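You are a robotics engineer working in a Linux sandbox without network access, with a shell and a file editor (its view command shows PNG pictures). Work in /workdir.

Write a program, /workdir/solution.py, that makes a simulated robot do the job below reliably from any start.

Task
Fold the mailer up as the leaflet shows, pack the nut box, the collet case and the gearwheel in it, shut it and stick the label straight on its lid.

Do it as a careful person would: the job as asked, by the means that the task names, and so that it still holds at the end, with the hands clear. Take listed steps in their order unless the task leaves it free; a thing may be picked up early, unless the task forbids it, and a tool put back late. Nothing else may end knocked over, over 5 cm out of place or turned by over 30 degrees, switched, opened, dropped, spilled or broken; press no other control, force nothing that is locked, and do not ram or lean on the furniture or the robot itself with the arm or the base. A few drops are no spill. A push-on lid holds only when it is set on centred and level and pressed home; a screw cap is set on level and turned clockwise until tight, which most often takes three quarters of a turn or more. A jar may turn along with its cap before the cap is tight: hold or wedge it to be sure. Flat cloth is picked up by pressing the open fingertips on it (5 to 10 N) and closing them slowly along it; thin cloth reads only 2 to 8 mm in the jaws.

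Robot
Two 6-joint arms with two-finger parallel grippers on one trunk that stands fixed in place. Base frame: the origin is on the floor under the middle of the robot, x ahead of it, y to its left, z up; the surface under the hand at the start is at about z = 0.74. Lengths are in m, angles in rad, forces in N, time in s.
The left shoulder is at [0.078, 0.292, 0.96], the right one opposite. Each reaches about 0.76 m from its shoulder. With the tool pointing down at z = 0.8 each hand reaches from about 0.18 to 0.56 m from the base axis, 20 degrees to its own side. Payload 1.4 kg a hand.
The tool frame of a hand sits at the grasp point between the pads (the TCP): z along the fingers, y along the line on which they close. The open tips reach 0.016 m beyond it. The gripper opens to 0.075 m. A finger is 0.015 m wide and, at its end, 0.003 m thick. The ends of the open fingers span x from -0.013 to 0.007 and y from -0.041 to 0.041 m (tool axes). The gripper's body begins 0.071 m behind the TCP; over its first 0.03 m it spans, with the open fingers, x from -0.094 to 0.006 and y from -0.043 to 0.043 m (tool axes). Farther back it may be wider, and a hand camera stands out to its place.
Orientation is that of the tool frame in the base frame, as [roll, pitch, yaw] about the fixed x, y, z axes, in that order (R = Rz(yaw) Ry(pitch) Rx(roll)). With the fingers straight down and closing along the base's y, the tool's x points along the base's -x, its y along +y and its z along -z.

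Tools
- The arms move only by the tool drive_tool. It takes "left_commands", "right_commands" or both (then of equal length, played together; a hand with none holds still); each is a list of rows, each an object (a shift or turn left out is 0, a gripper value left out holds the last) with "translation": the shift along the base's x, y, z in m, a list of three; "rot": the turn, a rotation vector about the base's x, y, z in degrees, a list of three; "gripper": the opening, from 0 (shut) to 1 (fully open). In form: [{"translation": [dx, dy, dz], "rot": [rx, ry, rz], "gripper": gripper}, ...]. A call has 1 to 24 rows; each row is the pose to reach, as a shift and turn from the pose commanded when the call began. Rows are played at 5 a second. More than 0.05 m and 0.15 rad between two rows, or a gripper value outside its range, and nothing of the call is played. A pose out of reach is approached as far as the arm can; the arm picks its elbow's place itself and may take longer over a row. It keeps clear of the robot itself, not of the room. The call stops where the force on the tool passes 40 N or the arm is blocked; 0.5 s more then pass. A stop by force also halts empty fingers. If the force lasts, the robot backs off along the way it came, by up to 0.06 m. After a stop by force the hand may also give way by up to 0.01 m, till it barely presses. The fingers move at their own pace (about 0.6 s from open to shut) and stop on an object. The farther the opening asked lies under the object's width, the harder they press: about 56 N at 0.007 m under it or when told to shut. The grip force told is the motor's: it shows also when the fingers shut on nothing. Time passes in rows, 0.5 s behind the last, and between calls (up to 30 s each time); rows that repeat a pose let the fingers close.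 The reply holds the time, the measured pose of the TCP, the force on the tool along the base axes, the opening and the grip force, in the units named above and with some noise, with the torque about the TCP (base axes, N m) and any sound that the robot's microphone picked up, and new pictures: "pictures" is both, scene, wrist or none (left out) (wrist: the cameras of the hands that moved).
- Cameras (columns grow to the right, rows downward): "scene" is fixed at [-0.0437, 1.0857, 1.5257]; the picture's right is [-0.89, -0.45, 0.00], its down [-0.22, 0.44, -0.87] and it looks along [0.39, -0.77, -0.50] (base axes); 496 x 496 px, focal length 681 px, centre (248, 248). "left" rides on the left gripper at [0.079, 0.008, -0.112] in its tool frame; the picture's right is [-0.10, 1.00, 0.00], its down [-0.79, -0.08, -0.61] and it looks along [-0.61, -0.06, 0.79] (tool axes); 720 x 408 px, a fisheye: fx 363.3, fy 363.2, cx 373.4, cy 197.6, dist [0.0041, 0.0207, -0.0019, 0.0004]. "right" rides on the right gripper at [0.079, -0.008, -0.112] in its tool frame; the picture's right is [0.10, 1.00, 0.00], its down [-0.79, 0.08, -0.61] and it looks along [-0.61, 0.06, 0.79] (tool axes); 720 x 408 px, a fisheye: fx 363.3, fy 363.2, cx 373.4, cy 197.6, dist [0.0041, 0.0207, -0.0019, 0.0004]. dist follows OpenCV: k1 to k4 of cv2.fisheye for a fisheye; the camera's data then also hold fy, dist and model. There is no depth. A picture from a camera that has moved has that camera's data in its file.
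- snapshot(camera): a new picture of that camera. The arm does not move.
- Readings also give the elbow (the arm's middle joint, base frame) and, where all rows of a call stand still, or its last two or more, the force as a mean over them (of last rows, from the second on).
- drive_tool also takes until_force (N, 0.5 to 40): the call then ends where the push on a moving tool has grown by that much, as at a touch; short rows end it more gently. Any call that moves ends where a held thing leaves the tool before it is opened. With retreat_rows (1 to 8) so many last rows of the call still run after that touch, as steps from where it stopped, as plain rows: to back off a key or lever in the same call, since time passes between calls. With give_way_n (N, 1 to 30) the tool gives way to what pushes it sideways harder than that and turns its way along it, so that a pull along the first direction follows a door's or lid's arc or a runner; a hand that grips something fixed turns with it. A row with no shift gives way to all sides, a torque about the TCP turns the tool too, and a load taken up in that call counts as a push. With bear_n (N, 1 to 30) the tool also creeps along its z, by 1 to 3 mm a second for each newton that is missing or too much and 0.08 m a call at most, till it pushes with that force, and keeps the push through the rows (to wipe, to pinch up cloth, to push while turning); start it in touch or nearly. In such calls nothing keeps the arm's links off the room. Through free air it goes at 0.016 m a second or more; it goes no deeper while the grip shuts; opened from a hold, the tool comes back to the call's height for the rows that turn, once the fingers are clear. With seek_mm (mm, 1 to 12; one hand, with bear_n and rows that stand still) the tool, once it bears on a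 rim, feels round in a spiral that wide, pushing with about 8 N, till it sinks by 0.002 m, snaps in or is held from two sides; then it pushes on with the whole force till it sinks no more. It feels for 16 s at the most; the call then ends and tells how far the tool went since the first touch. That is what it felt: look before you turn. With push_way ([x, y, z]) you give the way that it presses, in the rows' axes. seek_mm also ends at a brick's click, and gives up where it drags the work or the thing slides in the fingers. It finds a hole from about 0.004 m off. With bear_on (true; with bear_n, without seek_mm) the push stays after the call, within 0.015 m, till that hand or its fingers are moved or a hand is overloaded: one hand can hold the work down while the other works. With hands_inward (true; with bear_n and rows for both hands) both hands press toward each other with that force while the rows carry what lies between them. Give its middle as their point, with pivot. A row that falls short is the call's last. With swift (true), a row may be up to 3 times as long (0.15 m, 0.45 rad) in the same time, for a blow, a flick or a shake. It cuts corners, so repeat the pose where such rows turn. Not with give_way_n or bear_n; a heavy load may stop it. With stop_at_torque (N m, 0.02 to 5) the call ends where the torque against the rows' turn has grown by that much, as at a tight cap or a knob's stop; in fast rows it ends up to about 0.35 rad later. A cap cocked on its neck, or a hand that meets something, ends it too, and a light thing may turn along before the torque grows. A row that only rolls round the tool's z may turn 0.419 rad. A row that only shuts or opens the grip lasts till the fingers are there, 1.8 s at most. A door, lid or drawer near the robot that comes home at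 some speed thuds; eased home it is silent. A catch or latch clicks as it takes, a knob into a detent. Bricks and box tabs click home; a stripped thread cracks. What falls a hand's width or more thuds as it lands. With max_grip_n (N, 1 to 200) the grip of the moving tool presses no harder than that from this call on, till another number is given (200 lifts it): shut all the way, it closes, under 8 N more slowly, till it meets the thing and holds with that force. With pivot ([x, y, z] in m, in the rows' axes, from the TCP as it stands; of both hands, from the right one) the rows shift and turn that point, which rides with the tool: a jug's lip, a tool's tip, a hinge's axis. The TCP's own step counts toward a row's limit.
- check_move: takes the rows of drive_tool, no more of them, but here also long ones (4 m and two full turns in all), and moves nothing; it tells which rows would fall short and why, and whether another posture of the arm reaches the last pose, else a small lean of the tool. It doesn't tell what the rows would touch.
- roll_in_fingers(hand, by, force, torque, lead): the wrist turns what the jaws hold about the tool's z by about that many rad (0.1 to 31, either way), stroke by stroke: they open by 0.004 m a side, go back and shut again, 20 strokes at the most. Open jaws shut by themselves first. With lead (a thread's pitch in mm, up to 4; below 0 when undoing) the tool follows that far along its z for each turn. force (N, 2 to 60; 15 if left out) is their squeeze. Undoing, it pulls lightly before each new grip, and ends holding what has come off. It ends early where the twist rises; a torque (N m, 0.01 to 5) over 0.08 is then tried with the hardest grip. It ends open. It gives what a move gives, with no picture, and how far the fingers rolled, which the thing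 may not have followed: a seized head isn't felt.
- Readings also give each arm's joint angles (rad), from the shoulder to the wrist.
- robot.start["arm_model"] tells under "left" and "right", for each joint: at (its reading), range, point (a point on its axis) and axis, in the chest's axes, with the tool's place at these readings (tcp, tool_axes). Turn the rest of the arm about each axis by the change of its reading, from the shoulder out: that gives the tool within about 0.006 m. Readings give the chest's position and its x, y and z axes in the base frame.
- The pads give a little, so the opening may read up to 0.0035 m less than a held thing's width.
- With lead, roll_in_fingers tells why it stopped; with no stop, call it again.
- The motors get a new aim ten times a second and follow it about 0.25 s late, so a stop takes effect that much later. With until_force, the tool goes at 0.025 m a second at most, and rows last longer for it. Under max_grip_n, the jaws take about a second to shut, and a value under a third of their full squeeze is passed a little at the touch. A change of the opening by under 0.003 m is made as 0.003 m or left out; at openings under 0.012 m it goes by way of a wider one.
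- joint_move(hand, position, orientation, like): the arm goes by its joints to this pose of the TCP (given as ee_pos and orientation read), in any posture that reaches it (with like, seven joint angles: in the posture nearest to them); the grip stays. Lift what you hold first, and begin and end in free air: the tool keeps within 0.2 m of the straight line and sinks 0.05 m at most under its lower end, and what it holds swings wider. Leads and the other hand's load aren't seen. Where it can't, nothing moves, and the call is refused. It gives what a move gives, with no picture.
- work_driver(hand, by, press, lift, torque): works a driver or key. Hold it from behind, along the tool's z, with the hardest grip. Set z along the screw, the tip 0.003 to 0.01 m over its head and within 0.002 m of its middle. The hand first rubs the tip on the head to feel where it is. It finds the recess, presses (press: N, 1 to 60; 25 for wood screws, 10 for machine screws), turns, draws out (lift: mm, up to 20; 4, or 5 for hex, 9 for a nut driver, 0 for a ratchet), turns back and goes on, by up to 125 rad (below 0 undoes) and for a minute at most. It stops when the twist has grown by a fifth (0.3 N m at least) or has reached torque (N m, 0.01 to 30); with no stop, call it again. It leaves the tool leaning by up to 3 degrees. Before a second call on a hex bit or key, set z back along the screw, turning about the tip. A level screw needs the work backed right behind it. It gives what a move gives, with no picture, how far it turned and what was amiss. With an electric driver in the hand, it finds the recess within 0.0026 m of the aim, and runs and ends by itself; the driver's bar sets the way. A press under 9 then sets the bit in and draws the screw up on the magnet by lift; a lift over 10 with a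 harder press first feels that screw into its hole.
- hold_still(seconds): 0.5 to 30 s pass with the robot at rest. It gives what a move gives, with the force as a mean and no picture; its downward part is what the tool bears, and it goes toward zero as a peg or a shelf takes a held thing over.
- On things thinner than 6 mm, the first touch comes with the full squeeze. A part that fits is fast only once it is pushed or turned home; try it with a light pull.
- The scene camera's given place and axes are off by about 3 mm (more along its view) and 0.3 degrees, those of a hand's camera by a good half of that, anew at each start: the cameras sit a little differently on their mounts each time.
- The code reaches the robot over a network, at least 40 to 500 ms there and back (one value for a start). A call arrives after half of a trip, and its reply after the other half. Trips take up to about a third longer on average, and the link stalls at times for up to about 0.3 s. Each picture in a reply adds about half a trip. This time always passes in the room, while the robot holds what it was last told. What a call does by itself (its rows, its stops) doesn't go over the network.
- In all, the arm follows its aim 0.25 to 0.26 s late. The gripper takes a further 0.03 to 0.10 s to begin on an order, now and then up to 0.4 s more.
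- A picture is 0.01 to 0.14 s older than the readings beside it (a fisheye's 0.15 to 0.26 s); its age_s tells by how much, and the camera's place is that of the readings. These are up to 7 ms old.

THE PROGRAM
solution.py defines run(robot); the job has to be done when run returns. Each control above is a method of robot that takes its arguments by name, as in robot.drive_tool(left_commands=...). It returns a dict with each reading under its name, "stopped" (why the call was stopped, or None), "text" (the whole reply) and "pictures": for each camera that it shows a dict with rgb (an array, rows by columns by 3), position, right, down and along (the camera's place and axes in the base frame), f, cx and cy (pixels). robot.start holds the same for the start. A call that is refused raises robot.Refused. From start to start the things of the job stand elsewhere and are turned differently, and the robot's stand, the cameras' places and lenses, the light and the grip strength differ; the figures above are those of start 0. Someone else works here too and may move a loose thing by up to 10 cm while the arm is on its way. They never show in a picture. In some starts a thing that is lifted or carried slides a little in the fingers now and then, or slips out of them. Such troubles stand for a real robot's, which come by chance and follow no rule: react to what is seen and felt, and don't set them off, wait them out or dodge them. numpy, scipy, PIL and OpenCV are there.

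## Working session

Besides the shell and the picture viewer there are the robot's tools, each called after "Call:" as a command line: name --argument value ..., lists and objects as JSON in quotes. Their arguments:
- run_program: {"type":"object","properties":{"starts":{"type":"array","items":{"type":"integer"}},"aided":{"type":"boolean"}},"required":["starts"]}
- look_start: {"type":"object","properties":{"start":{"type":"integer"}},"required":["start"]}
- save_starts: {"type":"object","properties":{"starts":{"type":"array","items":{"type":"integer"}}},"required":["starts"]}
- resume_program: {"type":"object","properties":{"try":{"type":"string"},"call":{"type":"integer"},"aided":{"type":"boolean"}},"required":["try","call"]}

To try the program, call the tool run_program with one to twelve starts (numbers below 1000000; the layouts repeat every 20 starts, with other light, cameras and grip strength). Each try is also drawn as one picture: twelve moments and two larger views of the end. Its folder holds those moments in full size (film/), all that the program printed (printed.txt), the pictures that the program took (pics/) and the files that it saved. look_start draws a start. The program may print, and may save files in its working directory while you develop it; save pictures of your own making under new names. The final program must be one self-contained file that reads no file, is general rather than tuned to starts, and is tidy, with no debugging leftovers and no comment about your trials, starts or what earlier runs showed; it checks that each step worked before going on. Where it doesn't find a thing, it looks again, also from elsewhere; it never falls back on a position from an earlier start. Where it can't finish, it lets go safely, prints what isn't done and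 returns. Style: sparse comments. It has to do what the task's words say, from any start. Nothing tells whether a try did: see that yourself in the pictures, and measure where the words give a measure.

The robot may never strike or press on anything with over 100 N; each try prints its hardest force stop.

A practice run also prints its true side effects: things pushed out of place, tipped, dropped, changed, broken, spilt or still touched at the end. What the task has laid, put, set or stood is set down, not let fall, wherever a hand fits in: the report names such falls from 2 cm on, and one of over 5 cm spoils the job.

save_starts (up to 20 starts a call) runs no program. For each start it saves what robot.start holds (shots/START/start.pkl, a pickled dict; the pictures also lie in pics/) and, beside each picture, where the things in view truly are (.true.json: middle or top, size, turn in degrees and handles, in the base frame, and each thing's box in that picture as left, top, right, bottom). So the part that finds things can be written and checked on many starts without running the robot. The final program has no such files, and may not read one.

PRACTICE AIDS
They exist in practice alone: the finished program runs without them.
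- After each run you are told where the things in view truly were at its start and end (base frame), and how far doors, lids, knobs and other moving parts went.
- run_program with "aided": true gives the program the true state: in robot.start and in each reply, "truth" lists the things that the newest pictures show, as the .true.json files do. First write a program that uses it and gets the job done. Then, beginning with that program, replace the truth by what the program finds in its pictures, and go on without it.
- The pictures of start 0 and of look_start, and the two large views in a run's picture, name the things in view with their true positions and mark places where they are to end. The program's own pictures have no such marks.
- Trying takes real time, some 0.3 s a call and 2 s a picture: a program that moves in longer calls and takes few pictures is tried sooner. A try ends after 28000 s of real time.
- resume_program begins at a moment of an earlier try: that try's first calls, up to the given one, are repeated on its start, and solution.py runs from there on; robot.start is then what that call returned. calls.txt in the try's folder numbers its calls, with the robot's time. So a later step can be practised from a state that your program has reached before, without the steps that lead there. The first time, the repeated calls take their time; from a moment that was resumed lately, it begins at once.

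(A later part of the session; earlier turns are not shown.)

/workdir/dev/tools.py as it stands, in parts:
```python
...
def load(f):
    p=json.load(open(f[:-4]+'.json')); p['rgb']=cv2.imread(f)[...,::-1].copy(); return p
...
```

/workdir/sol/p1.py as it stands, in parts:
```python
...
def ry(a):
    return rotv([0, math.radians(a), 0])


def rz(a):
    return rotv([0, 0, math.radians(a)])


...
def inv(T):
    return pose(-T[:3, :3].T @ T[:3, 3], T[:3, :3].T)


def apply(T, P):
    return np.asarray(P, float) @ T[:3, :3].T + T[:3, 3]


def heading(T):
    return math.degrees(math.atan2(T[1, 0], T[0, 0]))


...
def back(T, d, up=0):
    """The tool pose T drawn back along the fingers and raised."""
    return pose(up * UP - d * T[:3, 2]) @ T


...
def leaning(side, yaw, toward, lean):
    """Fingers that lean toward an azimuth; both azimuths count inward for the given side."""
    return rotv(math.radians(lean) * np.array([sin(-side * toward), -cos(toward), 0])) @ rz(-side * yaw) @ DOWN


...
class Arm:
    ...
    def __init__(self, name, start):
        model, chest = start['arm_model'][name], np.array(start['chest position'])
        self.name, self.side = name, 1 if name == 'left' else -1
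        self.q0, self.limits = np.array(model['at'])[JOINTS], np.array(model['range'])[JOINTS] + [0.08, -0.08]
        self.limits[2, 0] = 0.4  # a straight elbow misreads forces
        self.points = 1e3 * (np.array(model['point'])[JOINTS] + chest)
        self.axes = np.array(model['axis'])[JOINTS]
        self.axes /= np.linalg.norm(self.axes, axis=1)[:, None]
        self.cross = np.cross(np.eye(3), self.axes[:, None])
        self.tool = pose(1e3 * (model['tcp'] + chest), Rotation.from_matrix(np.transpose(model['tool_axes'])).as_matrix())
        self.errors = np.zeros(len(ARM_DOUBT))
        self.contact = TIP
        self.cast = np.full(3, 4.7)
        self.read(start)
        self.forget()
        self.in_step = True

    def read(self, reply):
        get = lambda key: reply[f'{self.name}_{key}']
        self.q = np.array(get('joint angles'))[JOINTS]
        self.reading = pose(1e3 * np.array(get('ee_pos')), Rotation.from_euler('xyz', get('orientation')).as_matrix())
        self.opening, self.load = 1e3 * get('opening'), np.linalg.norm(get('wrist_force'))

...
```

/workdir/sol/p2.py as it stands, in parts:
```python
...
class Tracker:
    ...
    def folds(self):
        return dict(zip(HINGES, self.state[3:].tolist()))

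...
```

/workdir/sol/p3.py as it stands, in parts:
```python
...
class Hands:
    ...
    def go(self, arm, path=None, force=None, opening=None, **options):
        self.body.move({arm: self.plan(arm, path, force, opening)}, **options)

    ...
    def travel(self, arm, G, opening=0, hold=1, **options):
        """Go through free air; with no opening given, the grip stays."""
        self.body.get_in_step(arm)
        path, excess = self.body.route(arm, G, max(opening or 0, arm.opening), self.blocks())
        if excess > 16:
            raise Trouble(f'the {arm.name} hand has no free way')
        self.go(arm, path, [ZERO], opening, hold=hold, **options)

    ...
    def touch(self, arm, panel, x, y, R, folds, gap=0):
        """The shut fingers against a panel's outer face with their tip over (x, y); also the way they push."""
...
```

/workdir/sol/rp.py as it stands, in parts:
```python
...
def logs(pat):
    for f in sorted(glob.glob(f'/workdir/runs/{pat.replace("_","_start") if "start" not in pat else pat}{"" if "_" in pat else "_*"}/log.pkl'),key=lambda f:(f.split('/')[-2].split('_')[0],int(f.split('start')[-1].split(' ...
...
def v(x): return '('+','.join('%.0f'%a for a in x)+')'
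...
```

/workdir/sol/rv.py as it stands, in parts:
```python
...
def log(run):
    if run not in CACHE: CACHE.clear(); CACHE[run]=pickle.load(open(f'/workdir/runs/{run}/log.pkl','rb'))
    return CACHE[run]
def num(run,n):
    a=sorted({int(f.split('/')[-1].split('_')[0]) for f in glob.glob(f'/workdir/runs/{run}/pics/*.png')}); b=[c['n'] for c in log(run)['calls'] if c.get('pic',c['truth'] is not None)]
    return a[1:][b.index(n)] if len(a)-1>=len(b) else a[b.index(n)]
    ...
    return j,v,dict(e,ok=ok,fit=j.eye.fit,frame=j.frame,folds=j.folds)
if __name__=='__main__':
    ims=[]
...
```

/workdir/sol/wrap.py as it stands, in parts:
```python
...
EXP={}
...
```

```bash
cd /workdir/sol; export OMP_NUM_THREADS=1 OPENBLAS_NUM_THREADS=1; python3 rp.py 122_48 c 197 224; python3 rv.py 122_48:208 122_48:213 122_48:219 122_48:257
```

```text
== 122_start48 NOT DONE folding the right back ear in t768
197 554 press:1075.travel:979  l(-8,67,53) lag(1,-56,-50) z102.8 f(0,0,0) o0  
198 558 press:1075.travel:979  l(-8,67,53) lag(-1,-1,-2) z55.0 f(0,0,0) o0  
199 559 hold_for:1626.press:1076  l(-8,55,16) lag(1,-2,-1) z16.1 f(0,0,0) o0  
200 561 hold_for:1626.press:1080  l(-8,55,9) lag(3,-6,0) z8.2 f(0,0,-4) o0  
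201 563 hold_for:1626.press:1081  l(-8,55,9) lag(8,-8,6) z2.9 f(0,0,-20) o0  
202 569 fold_ear:1657.travel:979  r(78,-144,77) lag(57,4,-76) z153.7 f(0,0,0) o0  
203 575 fold_ear:1657.travel:979  r(78,-144,77) lag(-1,3,-1) z77.9 f(0,0,0) o0  
204 577 fold_ear:1658  r(79,-118,32) lag(-3,1,-2) z33.9 f(0,0,0) o0  
205 583 fold_ear:1660  r(25,-51,22) lag(-7,-2,-5) z27.4 f(1,1,-0) o0  
206 584 fold_ear:1660  r(25,-51,22) lag(-7,-2,-5) z27.3 f(1,1,-0) o0  
207 584 fold_ear:1661.wait:314 snap M(-5,-12,-2,0) Rbe25 Lfe-5 back80 Lbe-11 front84 Rw11 
208 592 fold_ear:1661.wait:314 hold  
209 595 fold_ear:1662  r(22,-108,32) lag(0,-1,1) z31.5 f(0,0,0) o0  
210 597 fold_ear:1663  r(5,-143,93) lag(1,-2,3) z90.2 f(0,0,0) o0  
211 602 look:1017.travel:979  r(-50,-130,172) lag(-25,-7,45) z126.3 f(0,0,0) o0  
212 606 look:1017.travel:979  r(-50,-130,172) lag(-1,0,2) z169.5 f(0,0,0) o0  
213 606 look:1018.snap:989 snap M(-5,-12,-2,0) Lfe-5 Lbe-11 front84 back80 Rw11 
214 613 fold_ear:1657.travel:979  r(45,-153,75) lag(31,-5,-87) z162.1 f(0,0,0) o0  
215 617 fold_ear:1657.travel:979  r(45,-153,75) lag(-1,2,-1) z76.0 f(0,0,0) o0  
216 619 fold_ear:1658  r(51,-123,35) lag(-1,0,-2) z36.4 f(0,0,0) o0  
217 624 fold_ear:1660  r(25,-51,22) lag(-7,-2,-4) z27.0 f(1,1,-0) o0  
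218 624 fold_ear:1661.wait:314 snap M(-5,-12,-2,0) Rbe25 Lfe-5 back79 Lbe-11 front84 Rw11 
219 633 fold_ear:1661.wait:314 hold  
220 636 fold_ear:1662  r(22,-108,32) lag(-0,0,1) z31.1 f(0,0,0) o0  
221 637 fold_ear:1663  r(5,-143,93) lag(1,0,3) z89.7 f(0,0,0) o0  
222 643 look:1017.travel:979  r(-50,-130,172) lag(-25,-8,46) z125.6 f(0,0,0) o0  
223 647 look:1017.travel:979  r(-50,-130,172) lag(-0,0,2) z169.2 f(0,0,0) o0  
224 647 look:1018.snap:989 snap M(-5,-12,-2,0) Lfe-5 Lbe-11 front84 back79 Rw11 
122_start48 n213r 0.92 (5,12,2) Lbe -4/-11 Lfe-5 Lbe-11 front84 back80 Rw11
122_start48 n257r 0.92 (5,11,2) Lbe -4/-11 Lfe-5 Lbe-11 front84 back79 Rw11
```

View /workdir/v/a.png

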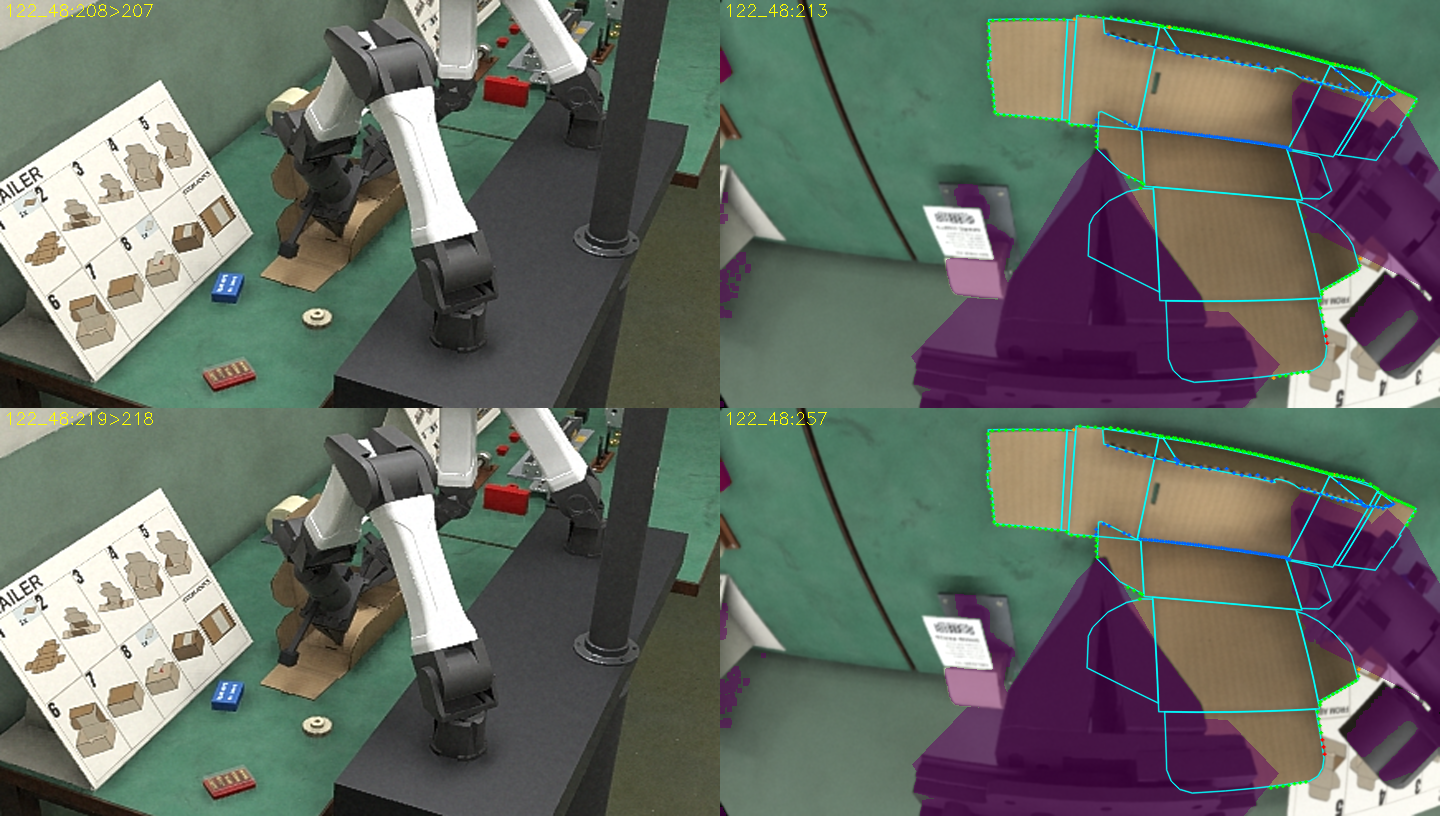

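```bash
cd /workdir/sol; export OMP_NUM_THREADS=1 OPENBLAS_NUM_THREADS=1; sed -n '/    def touch/,$p' p3.py; sed -n '/^def leaning/,/^$/p' p1.py; grep -n "ear" p1.py | head; cat > x3.py <<'E'
def _exp(job):
    arm=job.right; ear='right back ear'; wall='back'; standing=job.folds['back']
    def path(angle, gap=0,y=119,dx=0):
        R = leaning(arm.side, *(np.interp(angle, [-8, 20, 50, 90, 120, 143], values) for values in ([45, 28, 2, -35, -42, -60], [90, 80, 70, 55, 56, 50], [38, 50, 52, 52, 53, 48])))
        x = 51.5 + dx+np.interp(angle, [45, 140], [33, 21])
        return job.touch(arm, ear, x, arm.side * y, R, {ear: angle, wall: np.interp(angle, [0, 35], [standing, 90])}, gap)
    G=path(25,10)[0]; job.travel(arm, back(G, 40, 15), hold=0, max_grip_n=20); job.go(arm,G,hold=1,step=15,pictures='both')
    for a in (25,35,45,60,75,90): job.go(arm,path(a)[0],path(a)[1]*(0.7+a/150),step=8,hold=2,pictures='both')
EXP['122_start48']=_exp
E
./mk FIX=0 x=x3.py cp=122_48:213
```

```text
    def touch(self, arm, panel, x, y, R, folds, gap=0):
        """The shut fingers against a panel's outer face with their tip over (x, y); also the way they push."""
        T = unfold(pose(), {**self.folds, **folds})[panel]
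        tip = apply(T, [x, y, 0])
        P = apply(inv(T), tip + (SHUT_FINGERS - TIP) @ R.T)
        cell = np.clip(P[:, :2] + 300.5, 0, 599).astype(int)
        deepest = P[PANEL_MAP[cell[:, 0], cell[:, 1]] == list(PANELS).index(panel), 2].max()
        return self.place(arm, tip - T[:3, 2] * (deepest + gap), R), T[:3, 2]

    def follow(self, arm, path, angles, push, most, extra=lambda a: 0, size=3, gain=0.15, within=6, tries=3, braced=False):
        """Push along an arc, a piece at a time and harder where the hand trails. path gives pose and direction."""
        for i in range(0, len(angles), size):
            piece = angles[i:i + size]
            for _ in range(tries):
                poses, ways = zip(*map(path, piece))
                forces = [push * way + extra(a) for a, way in zip(piece, ways)]
                plans = {arm: self.plan(arm, list(poses), forces)}
                if braced:
                    counter = [(-min(force[0], 0), 0, arm.other.force[2]) for force in forces]
                    plans[arm.other] = self.plan(arm.other, [arm.other.goal] * len(piece), counter)
                self.body.move(plans, hold=1)
                lag, piece = self.lag(arm) @ ways[-1], piece[-1:]
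                push = np.clip(push + gain * max(lag, -8), 0.5, most)
                if lag < within:
                    break
            if lag > 25:
                raise Trouble('a panel does not give way')

    def overfold(self, arm, path, angles):
        """Bend a wall far enough for its crease to stay."""
        self.follow(arm, path, angles, 4, 12, size=len(angles), gain=0.7, within=1, tries=5)
        self.body.wait(8)

    def pry(self, arm, hinge, azimuth, length, top, push, lift=1, pitch=1):
        """Lift a flat panel a little, by the friction of one pad on its edge."""
        edge, down = Edge(self, arm, hinge, azimuth, length, pitch), -4 * UP
        G = lambda angle, out=0, up=0: edge.at(angle, 10, 36, 0, out, up)
        self.travel(arm, G(0, 9, 35), 36, hold=0, max_grip_n=40)
        self.go(arm, G(0, 6, 6), hold=1)
        self.go(arm, G(0, 6), down, hold=1, step=1)
        edge.settle(UP)
        for out, force in ((2, edge.force(0, 6) + 0.8 * down), (0, edge.force(0, push) + 0.6 * down)):
            self.go(arm, G(0, out), force, hold=4)
            edge.settle(edge.way(0))
        angles = [0, 1, 3, 6, *range(10, top - 2, 5), top]
        self.go(arm, [G(a) for a in angles], [edge.force(a, push * (1 - a / 200), lift + a / 35) for a in angles], hold=1)
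        self.body.wait(2)
        self.go(arm, G(top), ZERO, hold=1)
        self.go(arm, [G(top * (1 - k / 8), 2 + 3 * k) for k in range(5)] + [G(top / 2, 20, 35)])

    def swing(self, arm, hinge, length, start, top, lean, push, deep, seconds):
        """Take a side panel by its free edge with the shut fingers and push it round."""
        edge, flat = Edge(self, arm, hinge, arm.side * 90, length, 21), start < 6
        depth = min(length * sin(start) + 1.5, deep)
        down, out, inward = -3 * UP * (depth < deep), 5 if flat else 10, 5 if flat else 3.5

        def G(angle, out=0, up=0):
            over = angle > 103 - lean(angle)
            return edge.at(angle, lean(angle), 0, 0 if over else depth, out, up, depth if over else 0)

        self.travel(arm, G(start, out + 6, 35), hold=0, max_grip_n=20)
        self.go(arm, G(start, out, 5), hold=1)
        if depth < deep:
            self.go(arm, G(start, out), down, hold=1, step=1)
            edge.settle(UP)
        self.go(arm, [G(start, out - 1), G(start, 2)], edge.force(0, inward) + 0.6 * down, hold=2, step=1.5)
        if flat:
            edge.settle(edge.way(0))
        angles = [start, start + 2, start + 5, *np.arange(start + 10, top - 2, 5), top]
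        self.follow(arm, lambda a: (G(a), edge.way(a + 90)), angles, push, 5.5, size=4, tries=2,
                    extra=lambda a: edge.force(a, np.interp(a, [min(start, 44), 45, 65], [inward, 2, 0])))
        self.body.wait(seconds)
        rest = 0.62 * top - 14
        self.go(arm, [G(a) for a in np.linspace(top, rest, 6)] + [G(rest, 10, 3), G(rest, 20, 50)], [ZERO])

    def fold_in(self, arm, path, start, top, push, most, come, leave, braced=False):
        """Push a flap of the lid round by its face, far enough to stay at a right angle."""
        G = path(start, 13)[0]
        self.travel(arm, self.shifted(G, *come), hold=0, max_grip_n=20)
        self.go(arm, G, hold=1)
        self.follow(arm, path, [start, *np.arange(start + 5, top - 5, 10), top], push, most, braced=braced)
        self.body.wait(5)
        angles = np.linspace(top, top / 2, 6)
        self.go(arm, [path(a)[0] for a in angles[1:]] + [path(angles[-1] - 5, 8)[0]], [ZERO], step=20)
        self.go(arm, self.shifted(arm.goal, *leave))
def leaning(side, yaw, toward, lean):
    """Fingers that lean toward an azimuth; both azimuths count inward for the given side."""
    return rotv(math.radians(lean) * np.array([sin(-side * toward), -cos(toward), 0])) @ rz(-side * yaw) @ DOWN

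123:    ear = [(54.5, 80), (54.5, 125), (57, 128), (99, 128), (112, 105), (114.5, 80)]
128:                ('front ear', 'front', 80, [(-x, y) for x, y in ear]), ('back ear', 'back', 80, ear),
279:        """Centres and radii of spheres that fill the hand and the forearm, for each posture."""
310:        self.clicks += bool(re.search(r'heard.*click', reply['text']))
371:            short = re.search(r'^(left|right) hand.*', reply['text'], re.M)
396:        nearest = np.minimum(distance.min(0), (cdist(P, others[0]) - sizes - 20).min(1))
397:        return (radii - nearest.reshape(len(centres), -1)).max(1)
400:        """Postures that lead to pose G and keep clear of things."""
resume 122_start48 at call 213 folding the right back ear in
```

Call:
resume_program --try "122_start48" --call 213 --aided true

```text
start 48: the program ran to its end; ended at 633 s after 9 calls; force stops 0; side effects: spares box is still touched; picture: runs/123_start48/film.png
truly, at the start (base frame, m): mailer middle [0.376, -0.141, 0.741], turned -81.0 degrees; nut box middle [0.44, 0.167, 0.748], turned -107.0 degrees; mailer inside top [0.38, -0.14, 0.743], turned -81.0 degrees; collet case middle [0.338, 0.378, 0.748], turned -127.0 degrees; gearwheel middle [0.311, 0.197, 0.748], turned -37.0 degrees; label middle [0.51, -0.33, 0.806], turned -90.0 degrees; mailer left front ear middle [0.278, -0.053, 0.741], turned to -0.0 degrees (shut 90.0, open 0.0); mailer front wall middle [0.293, -0.154, 0.741], turned to 0.0 degrees (shut 90.0, open 0.0); mailer left outer wall middle [0.357, -0.026, 0.741], turned to -0.0 degrees (shut 90.0, open 0.0); mailer left wall top middle [0.352, 0.009, 0.741], turned to -0.0 degrees (shut 90.0, open 0.0); mailer left inner wall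 middle [0.346, 0.043, 0.741], turned to -0.0 degrees (shut 90.0, open 0.0); mailer left back ear middle [0.441, -0.027, 0.741], turned to 0.0 degrees (shut 90.0, open 0.0); mailer back wall middle [0.459, -0.128, 0.741], turned to -0.0 degrees (shut 90.0, open 0.0); mailer right front ear middle [0.31, -0.255, 0.741], turned to -0.0 degrees (shut 90.0, open 0.0); mailer right outer wall middle [0.394, -0.255, 0.741], turned to -0.0 degrees (shut 90.0, open 0.0); mailer right back ear middle [0.473, -0.229, 0.741], turned to 0.0 degrees (shut 90.0, open 0.0)
truly, at the end (base frame, m): mailer middle [0.366, -0.07, 0.741], turned -92.0 degrees; nut box middle [0.442, 0.202, 0.748], turned -72.0 degrees; mailer inside top [0.37, -0.07, 0.743], turned -92.0 degrees; collet case middle [0.338, 0.378, 0.748], turned -127.0 degrees; gearwheel middle [0.292, 0.213, 0.748], turned -48.0 degrees; label middle [0.51, -0.33, 0.806], turned -90.0 degrees; mailer right outer wall middle [0.361, -0.186, 0.742], turned to 0.0 degrees (shut 90.0, open 0.0); mailer right back ear middle [0.409, -0.172, 0.774], turned to 24.8 degrees (shut 90.0, open 0.0); mailer left outer wall middle [0.37, 0.046, 0.742], turned to 0.2 degrees (shut 90.0, open 0.0); mailer right front ear middle [0.305, -0.17, 0.772], turned to -2.7 degrees (shut 90.0, open 0.0); mailer left front ear middle [0.313, 0.035, 0.772], turned to -5.3 degrees (shut 90.0, open 0.0); mailer right wall top middle [0.36, -0.222, 0.742], turned to 0.9 degrees (shut 90.0, open 0.0); mailer left back ear middle [0.431, 0.03, 0.771], turned to -11.1 degrees (shut 90.0, open 0.0); mailer front wall middle [0.31, -0.068, 0.773], turned to 83.6 degrees (shut 90.0, open 0.0); mailer left wall top middle [0.372, 0.082, 0.742], turned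 to -0.1 degrees (shut 90.0, open 0.0); mailer back wall middle [0.423, -0.072, 0.774], turned to 79.6 degrees (shut 90.0, open 0.0)
truly, parts that move: mailer left front ear turns from 90 (shut) to 0 (open) degrees: -0 at the start, -16.8 to -0 on the way, -5.3 at the end; mailer front wall turns from 90 (shut) to 0 (open) degrees: 0 at the start, 0 to 142.5 on the way, 83.6 at the end; mailer left outer wall turns from 90 (shut) to 0 (open) degrees: -0 at the start, -0 to 0.8 on the way, 0.2 at the end; mailer left wall top turns from 90 (shut) to 0 (open) degrees: -0 at the start, -0.1 to -0 on the way, -0.1 at the end; mailer left inner wall turns from 90 (shut) to 0 (open) degrees: -0 at the start, -0 to 0.1 on the way, 0.1 at the end; mailer left back ear turns from 90 (shut) to 0 (open) degrees: 0 at the start, -25.4 to 1.4 on the way, -11.1 at the end; mailer back wall turns from 90 (shut) to 0 (open) degrees: -0 at the start, -0 to 147 on the way, 79.6 at the end; mailer right front ear turns from 90 (shut) to 0 (open) degrees: -0 at the start, -16.9 to 25.8 on the way, -2.7 at the end
from 122_start48 213
```

```bash
cd /workdir/sol; export OMP_NUM_THREADS=1 OPENBLAS_NUM_THREADS=1; python3 rp.py 123_48 c 213 230; python3 - <<'E'
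import cv2,glob,numpy as np
fs=sorted(glob.glob('/workdir/runs/123_start48/pics/*_right.png'))[-7:]; print(fs[0])
ims=[cv2.imread(f)[40:330,160:600] for f in [fs[0]]+fs[2:]]
ims=[np.uint8(255*(i/255.)**0.7) for i in ims]
cv2.imwrite('/workdir/v/a.png',np.vstack([np.hstack(ims[:3]),np.hstack(ims[3:6])]))
E
```

```text
== 123_start48 exp t632
214 613 _exp:2086.travel:979  r(47,-153,75) lag(34,-6,-87) z162.4 f(0,0,0) o0  
215 617 _exp:2086.travel:979  r(47,-153,75) lag(-2,1,-2) z76.5 f(0,0,0) o0  
216 619 _exp:2086  r(54,-123,34) lag(-1,1,-2) z36.4 f(0,0,0) o0 M(-5,-12,-2,0) Rbe25 Lfe-5 Lbe-11 Rw11 front84 
217 622 _exp:2087  r(45,-119,35) lag(4,-0,2) z32.9 f(-1,0,0) o0 M(-5,-12,-2,0) Rbe32 Lfe-5 Lbe-11 front84 Rw11 
218 624 _exp:2087  r(36,-117,34) lag(5,-1,3) z31.2 f(-1,1,0) o0 M(-5,-12,-2,0) Rbe42 Lfe-5 Lbe-11 front84 
219 626 _exp:2087  r(30,-113,34) lag(5,-1,4) z30.8 f(-1,1,0) o0 M(-5,-12,-2,0) Rbe47 Lfe-5 Lbe-11 front84 
220 628 _exp:2087  r(22,-106,33) lag(5,-3,1) z31.9 f(-1,1,0) o0 M(-5,-12,-2,0) Rbe25 Lfe-5 Lbe-11 front84 
221 630 _exp:2087  r(16,-97,31) lag(4,-3,0) z30.4 f(-0,1,0) o0 M(-5,-12,-2,0) Rbe25 Lfe-5 Lbe-11 front84 
222 632 _exp:2087  r(12,-87,29) lag(2,-3,-3) z31.4 f(-0,1,0) o0 M(-5,-12,-2,0) Rbe25 Lfe-5 Lbe-11 front84 back80 
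/workdir/runs/123_start48/pics/262_right.png
```

View /workdir/v/a.png

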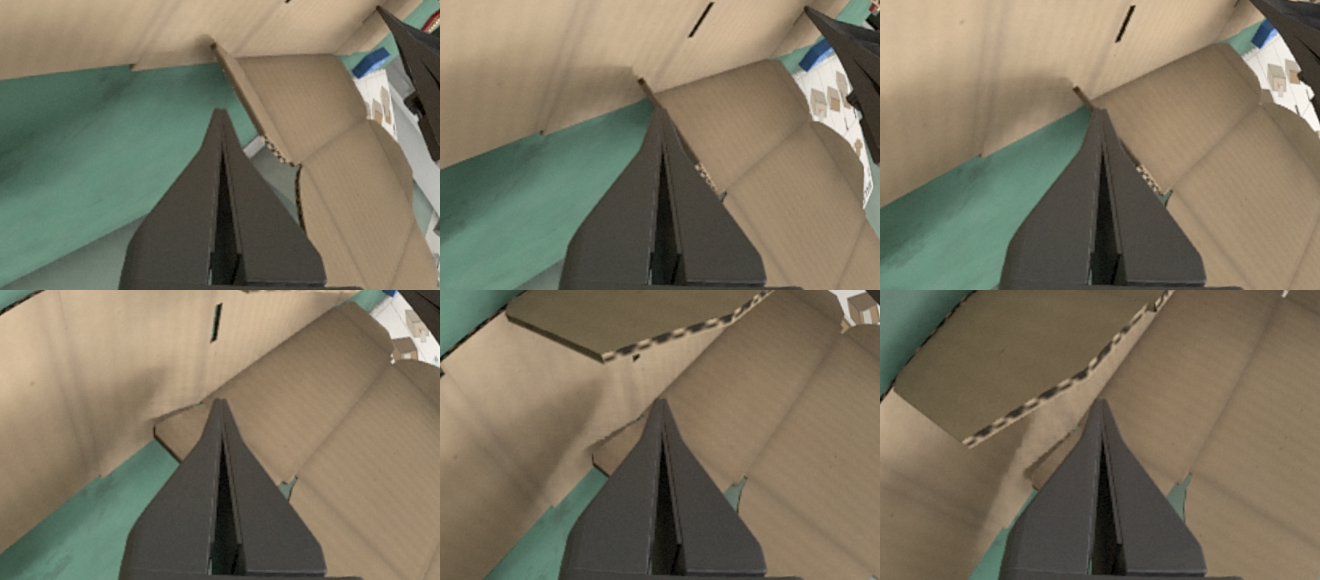

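```bash
cd /workdir/sol; export OMP_NUM_THREADS=1 OPENBLAS_NUM_THREADS=1; cat > t54.py <<'E'
# when does the leaflet move, by the scene pictures
import sys
src=open('rv.py').read(); exec(src[:src.index("if __name__")])
for run in sys.argv[1:]:
    run=run.replace('_','_start'); L=log(run); ref=cv2.imread(f'/workdir/runs/{run}/pics/000_scene.png',0); o=[]; cam=json.load(open(f'/workdir/runs/{run}/pics/000_scene.json'))
    t=[t for c in L['calls'] for t in c['truth'] or [] if t['name']=='leaflet'][0]
    P=1e3*np.array(t['centre'])+np.array([(0,y,z) for y,z in((-190,-135),(-190,135),(100,135),(100,-135))])@(rz(t['yaw']+90)@ry(27)).T
    Y=(P/1e3-cam['position'])@np.array([cam['right'],cam['down'],cam['along']]).T; uv=Y[:,:2]/Y[:,2:]*cam['f']+[cam['cx'],cam['cy']]
    M=np.zeros_like(ref); cv2.fillConvexPoly(M,np.int32(uv),255)
    p0=cv2.goodFeaturesToTrack(ref,60,0.05,6,mask=M)
    if p0 is None: print(run,'not in view'); continue
    for c in L['calls']:
        if not c['pic']: continue
        f=f'/workdir/runs/{run}/pics/{num(run,c["n"]):03d}_scene.png'
        im=cv2.imread(f,0) if glob.glob(f) else None
        if im is None: continue
        p,st,err=cv2.calcOpticalFlowPyrLK(ref,im,p0,None,winSize=(21,21),maxLevel=3); k=(st[:,0]>0)&(err[:,0]<12)
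        if k.sum()<8: continue
        d=np.median((p-p0)[k,0],0)
        if not o or np.abs(d-o[-1][1]).max()>1.5: o.append([c['n'],d,c['n'],c['where'][:1]])
        else: o[-1][2]=c['n']
    print(run,*[f'{a}-{b}:{d}' for a,d,b,w in o[:6]])
E
python3 t54.py 122_42 121_22 122_57 121_37; for r in 122_42 121_22 122_56; do python3 - $r <<'E'
import sys
from rp import *
for name,L in logs(sys.argv[1]):
    print(name,' '.join(f"{e['n']}:{v([*e['frame'][:2,3],heading(e['frame'])])}/{v([*e['TF'][:2,3],heading(e['TF'])]) if e['TF'] is not None else ''}" for e in L['sees'] if 17<e['n']<240))
E
done
```

```text
122_start42
121_start22
122_start57 61-175:[-0.2  0.1] 208-752:[-6.1  1.7]
121_start37 195-735:[-0.2 -0.2]
122_start42 20:(283,-207,30)/(296,-203,30) 52:(290,-168,24)/(301,-164,25) 66:(306,-168,17)/(316,-163,17) 82:(351,-168,1)/(360,-163,2) 111:(353,-168,2)/(363,-163,3) 131:(356,-169,5)/(368,-164,6) 146:(309,-158,-0)/(321,-154,1) 167:(309,-158,-0)/(321,-154,1) 193:(310,-157,-1)/(321,-153,0) 195:(310,-158,-1)/(321,-153,0) 214:(309,-157,-1)/(321,-153,0) 231:(359,-84,-1)/(368,-79,0)
121_start22 20:(282,-206,30)/(296,-203,30) 51:(300,-192,20)/(312,-188,20) 66:(349,-165,2)/(361,-162,2) 95:(352,-165,3)/(364,-162,4) 116:(355,-166,6)/(368,-163,6) 131:(308,-159,-0)/(322,-156,0) 152:(309,-158,0)/(322,-156,1) 177:(309,-159,-0)/(322,-156,0) 179:(309,-159,-0)/(322,-156,0) 198:(308,-159,-0)/(321,-156,0) 215:(364,-81,0)/(375,-77,1) 233:(364,-82,0)/(375,-78,1)
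122_start56 18:(436,-55,-20)/(442,-62,-21) 47:(423,-85,-10)/(429,-92,-11) 62:(424,-83,-9)/(429,-90,-10) 77:(424,-79,-8)/(429,-88,-9) 92:(423,-80,-7)/(428,-89,-8) 107:(427,-74,-8)/(432,-83,-9) 110:(428,-73,-8)/(432,-83,-9) 113:(427,-74,-7)/(432,-83,-9) 128:(426,-75,-7)/(430,-85,-8) 143:(441,-66,-2)/(445,-76,-4) 171:(444,-66,-1)/(448,-76,-2) 189:(449,-67,3)/(455,-79,2) 204:(361,-42,-0)/(368,-50,-2) 225:(362,-42,-0)/(368,-50,-2) 227:(363,-41,-0)/(368,-50,-2)
```

```bash
cd /workdir/sol; export OMP_NUM_THREADS=1 OPENBLAS_NUM_THREADS=1; python3 rp.py 122_56 c 50 58 | cut -d' ' -f1,4-; python3 rp.py 122_56 c 132 138 | cut -d' ' -f1,4-;  python3 rp.py 122_42 c 40 47 | cut -d' ' -f1,4-; python3 rv.py 122_56:62 122_42:52
```

```text
== t2055
50  l(-85,137,35) lag(-1,-1,-1) z36.4 f(0,0,0) o56  
51  r(-85,-137,35) lag(-32,57,-61) z95.6 f(0,0,0) o56  
52  r(-85,-137,35) lag(-2,1,-2) z37.1 f(0,0,0) o56  
53  l(-85,136,6) lag(-1,0,-1) z7.1 f(0,0,0) o56 r(-85,-136,6) lag(-2,1,-1) z7.0 f(0,0,0) o56  
54  l(-85,136,0) lag(0,-2,0) z-0.1 f(0,0,-4) o56 r(-85,-136,0) lag(-1,2,-1) z0.5 f(0,0,-4) o56  
55  l(-85,128,-0) lag(2,6,-1) z0.5 f(0,-4,-3) o56 r(-85,-128,1) lag(-1,2,-0) z1.0 f(-0,4,-3) o57  
56  l(-91,136,-0) lag(-5,13,-1) z0.8 f(1,-4,-2) o56 r(-47,-116,1) lag(35,15,-0) z0.6 f(-1,4,-2) o56  
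57  l(-91,136,-0) lag(-3,5,-1) z0.7 f(0,0,0) o56 r(-47,-116,1) lag(31,15,-0) z0.9 f(0,0,0) o56  
58  l(-93,148,40) lag(2,2,3) z37.4 f(0,0,0) o56 r(-45,-128,41) lag(2,1,2) z38.4 f(0,0,0) o56  
== t2055
132  r(-85,-137,35) lag(-23,47,-52) z86.6 f(0,0,0) o56  
133  r(-85,-137,35) lag(-1,1,-2) z36.9 f(0,0,0) o56  
134  l(-85,136,6) lag(-1,1,-1) z7.5 f(0,0,0) o56 r(-85,-136,6) lag(0,2,-3) z8.9 f(0,0,0) o56  
135  l(-85,136,0) lag(2,-3,1) z-0.9 f(0,0,-4) o56 r(-85,-136,0) lag(2,2,-0) z0.3 f(0,0,-4) o56  
136  l(-85,128,-1) lag(1,-1,-1) z-0.2 f(-0,-4,-3) o57 r(-85,-128,0) lag(-0,-5,-0) z0.7 f(0,4,-3) o57  
137  l(-86,130,-1) lag(-0,0,-1) z0.2 f(1,-4,-2) o57 r(-55,-124,0) lag(6,-2,-1) z0.9 f(-1,4,-2) o57  
138  l(-86,130,-1) lag(-1,-2,-1) z0.5 f(0,0,0) o56 r(-55,-124,0) lag(3,2,-1) z0.9 f(0,0,0) o56  
== t2210
40  l(30,227,35) lag(-0,-1,0) z34.5 f(0,0,0) o56  
41  r(-68,-137,35) lag(-2,21,-18) z53.2 f(0,0,0) o56  
42  r(-68,-137,35) lag(0,1,-2) z36.5 f(0,0,0) o56  
43  l(30,226,6) lag(-1,1,-3) z8.7 f(0,0,0) o56 r(-68,-136,6) lag(1,2,-1) z7.1 f(0,0,0) o56  
44  l(30,226,0) lag(-2,-4,-1) z0.7 f(0,0,-4) o56 r(-68,-136,0) lag(-2,1,-1) z0.9 f(0,0,-4) o56  
45  l(30,218,1) lag(-0,34,-8) z8.6 f(-1,-4,-3) o56 r(-68,-128,1) lag(-3,-1,-0) z1.1 f(1,4,-3) o56  
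46  l(162,196,1) lag(16,24,-3) z4.0 f(-3,-4,-2) o56 r(-52,-93,1) lag(2,-3,-0) z1.0 f(3,4,-2) o56  
47  l(162,196,1) lag(11,25,-4) z4.2 f(-3,-4,-2) o56 r(-52,-93,1) lag(-1,-6,-1) z1.6 f(3,4,-2) o56  
122_start56 n62r 0.94 (-5,7,1)  
122_start42 n52r 0.94 (-11,-4,-1)  
```

View /workdir/v/a.png

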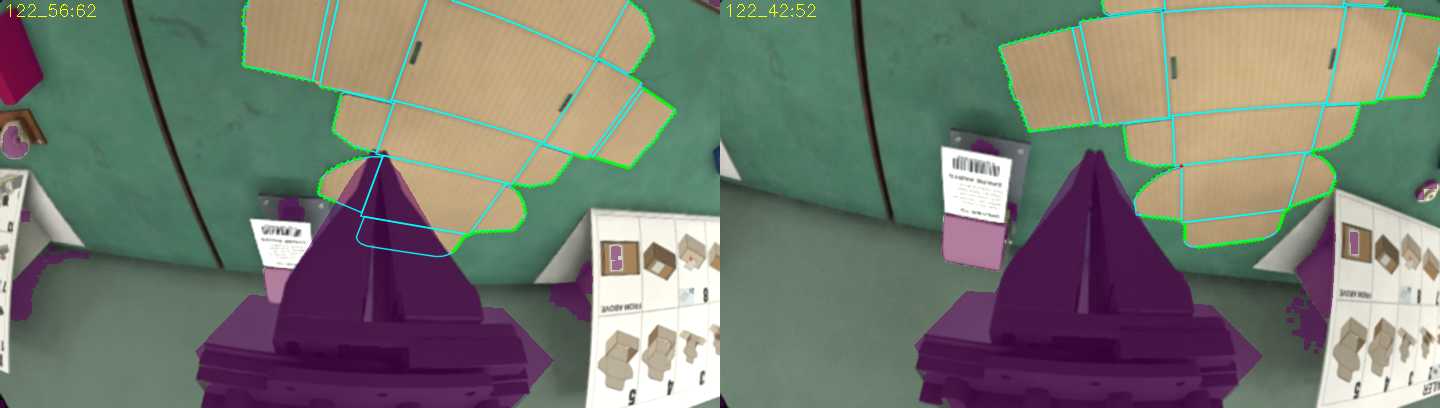

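```bash
cd /workdir/sol; export OMP_NUM_THREADS=1 OPENBLAS_NUM_THREADS=1; cat > t55.py <<'E'
import sys
from rp import *
for pat in sys.argv[1:]:
  for name,L in logs(pat):
    cs=[c for c in L['calls'] if len(c['moved'])==2 and any(w.startswith('slide') for w in c['where'][-1:])]; o=[]
    groups=[]
    for c in cs:
        if not groups or c['n']>groups[-1][-1]['n']+1: groups.append([])
        groups[-1].append(c)
    for g in groups:
        def lag(c,h): a=c['arms'][h]; return (apply(a['goal'],a['contact'])-apply(a['pose'],a['contact']))@c['frame'][:3,:3]
        c=g[2]; p=lambda h:apply(inv(c['frame']),apply(c['arms'][h]['goal'],c['arms'][h]['contact']))
        e=g[-3]; s=[s for s in L['sees'] if s['n']>e['n']][0]
        o.append(f"[{p('l')[0]:.0f},{p('r')[0]:.0f}] {lag(c,'l')[1]:.0f},{-lag(c,'r')[1]:.0f} e{max(np.linalg.norm(lag(e,h)) for h in 'lr'):.0f} {heading(c['frame']):.0f}>{heading(s['frame']):.0f}")
    print(name[4:],' | '.join(o))
E
python3 t55.py 121 122
```

```text
start22 [85,85] 8,-1 e21 30>20 | [-68,-68] 5,1 e10 20>2
start23 
start24 
start25 [-68,-68] 5,-3 e10 2>0
start26 [-85,-85] 6,-3 e12 -10>1
start8 [-85,-85] 6,-1 e12 16>2
start29 [-85,-85] 6,-2 e15 5>1
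start31 
start32 [-85,-85] 2,1 e45 -20>-7 | [-85,-85] 5,-1 e14 -7>-2
start35 [-85,-85] -2,4 e10 9>-1
start37 [-68,-68] -0,4 e10 -1>0
start38 [68,68] 6,-0 e21 20>3 | [-85,-85] 1,3 e12 3>0
start40 [-85,-85] 5,-1 e25 -2>-0 | [-85,-85] 4,-0 e15 -0>1
start41 [-68,-68] -5,8 e12 -8>-1
start42 [30,-68] 34,1 e28 30>24 | [68,68] 9,-4 e14 24>17 | [-85,-85] 5,1 e8 17>1
start45 [-68,-68] 1,3 e14 2>0
start47 
start48 
start50 [-30,68] -3,4 e65 -27>-7 | [-85,-85] 4,-2 e7 -7>2
start53 [-68,-68] 8,-3 e19 16>3 | [-85,-85] -0,5 e15 3>1
start54 [68,68] 1,3 e15 -19>-2
start56 [-85,-85] -2,6 e24 -20>-10 | [-85,-85] 6,-2 e38 -10>-9 | [-85,-85] 6,-3 e37 -9>-8 | [-85,-85] 8,-5 e34 -8>-7 | [-85,-85] -3,7 e27 -7>-8 | [-85,-85] 6,-2 e30 -7>-7 | [-85,-85] -1,5 e7 -7>-2
start57 [-68,-68] -2,5 e11 -2>1
start59 
```

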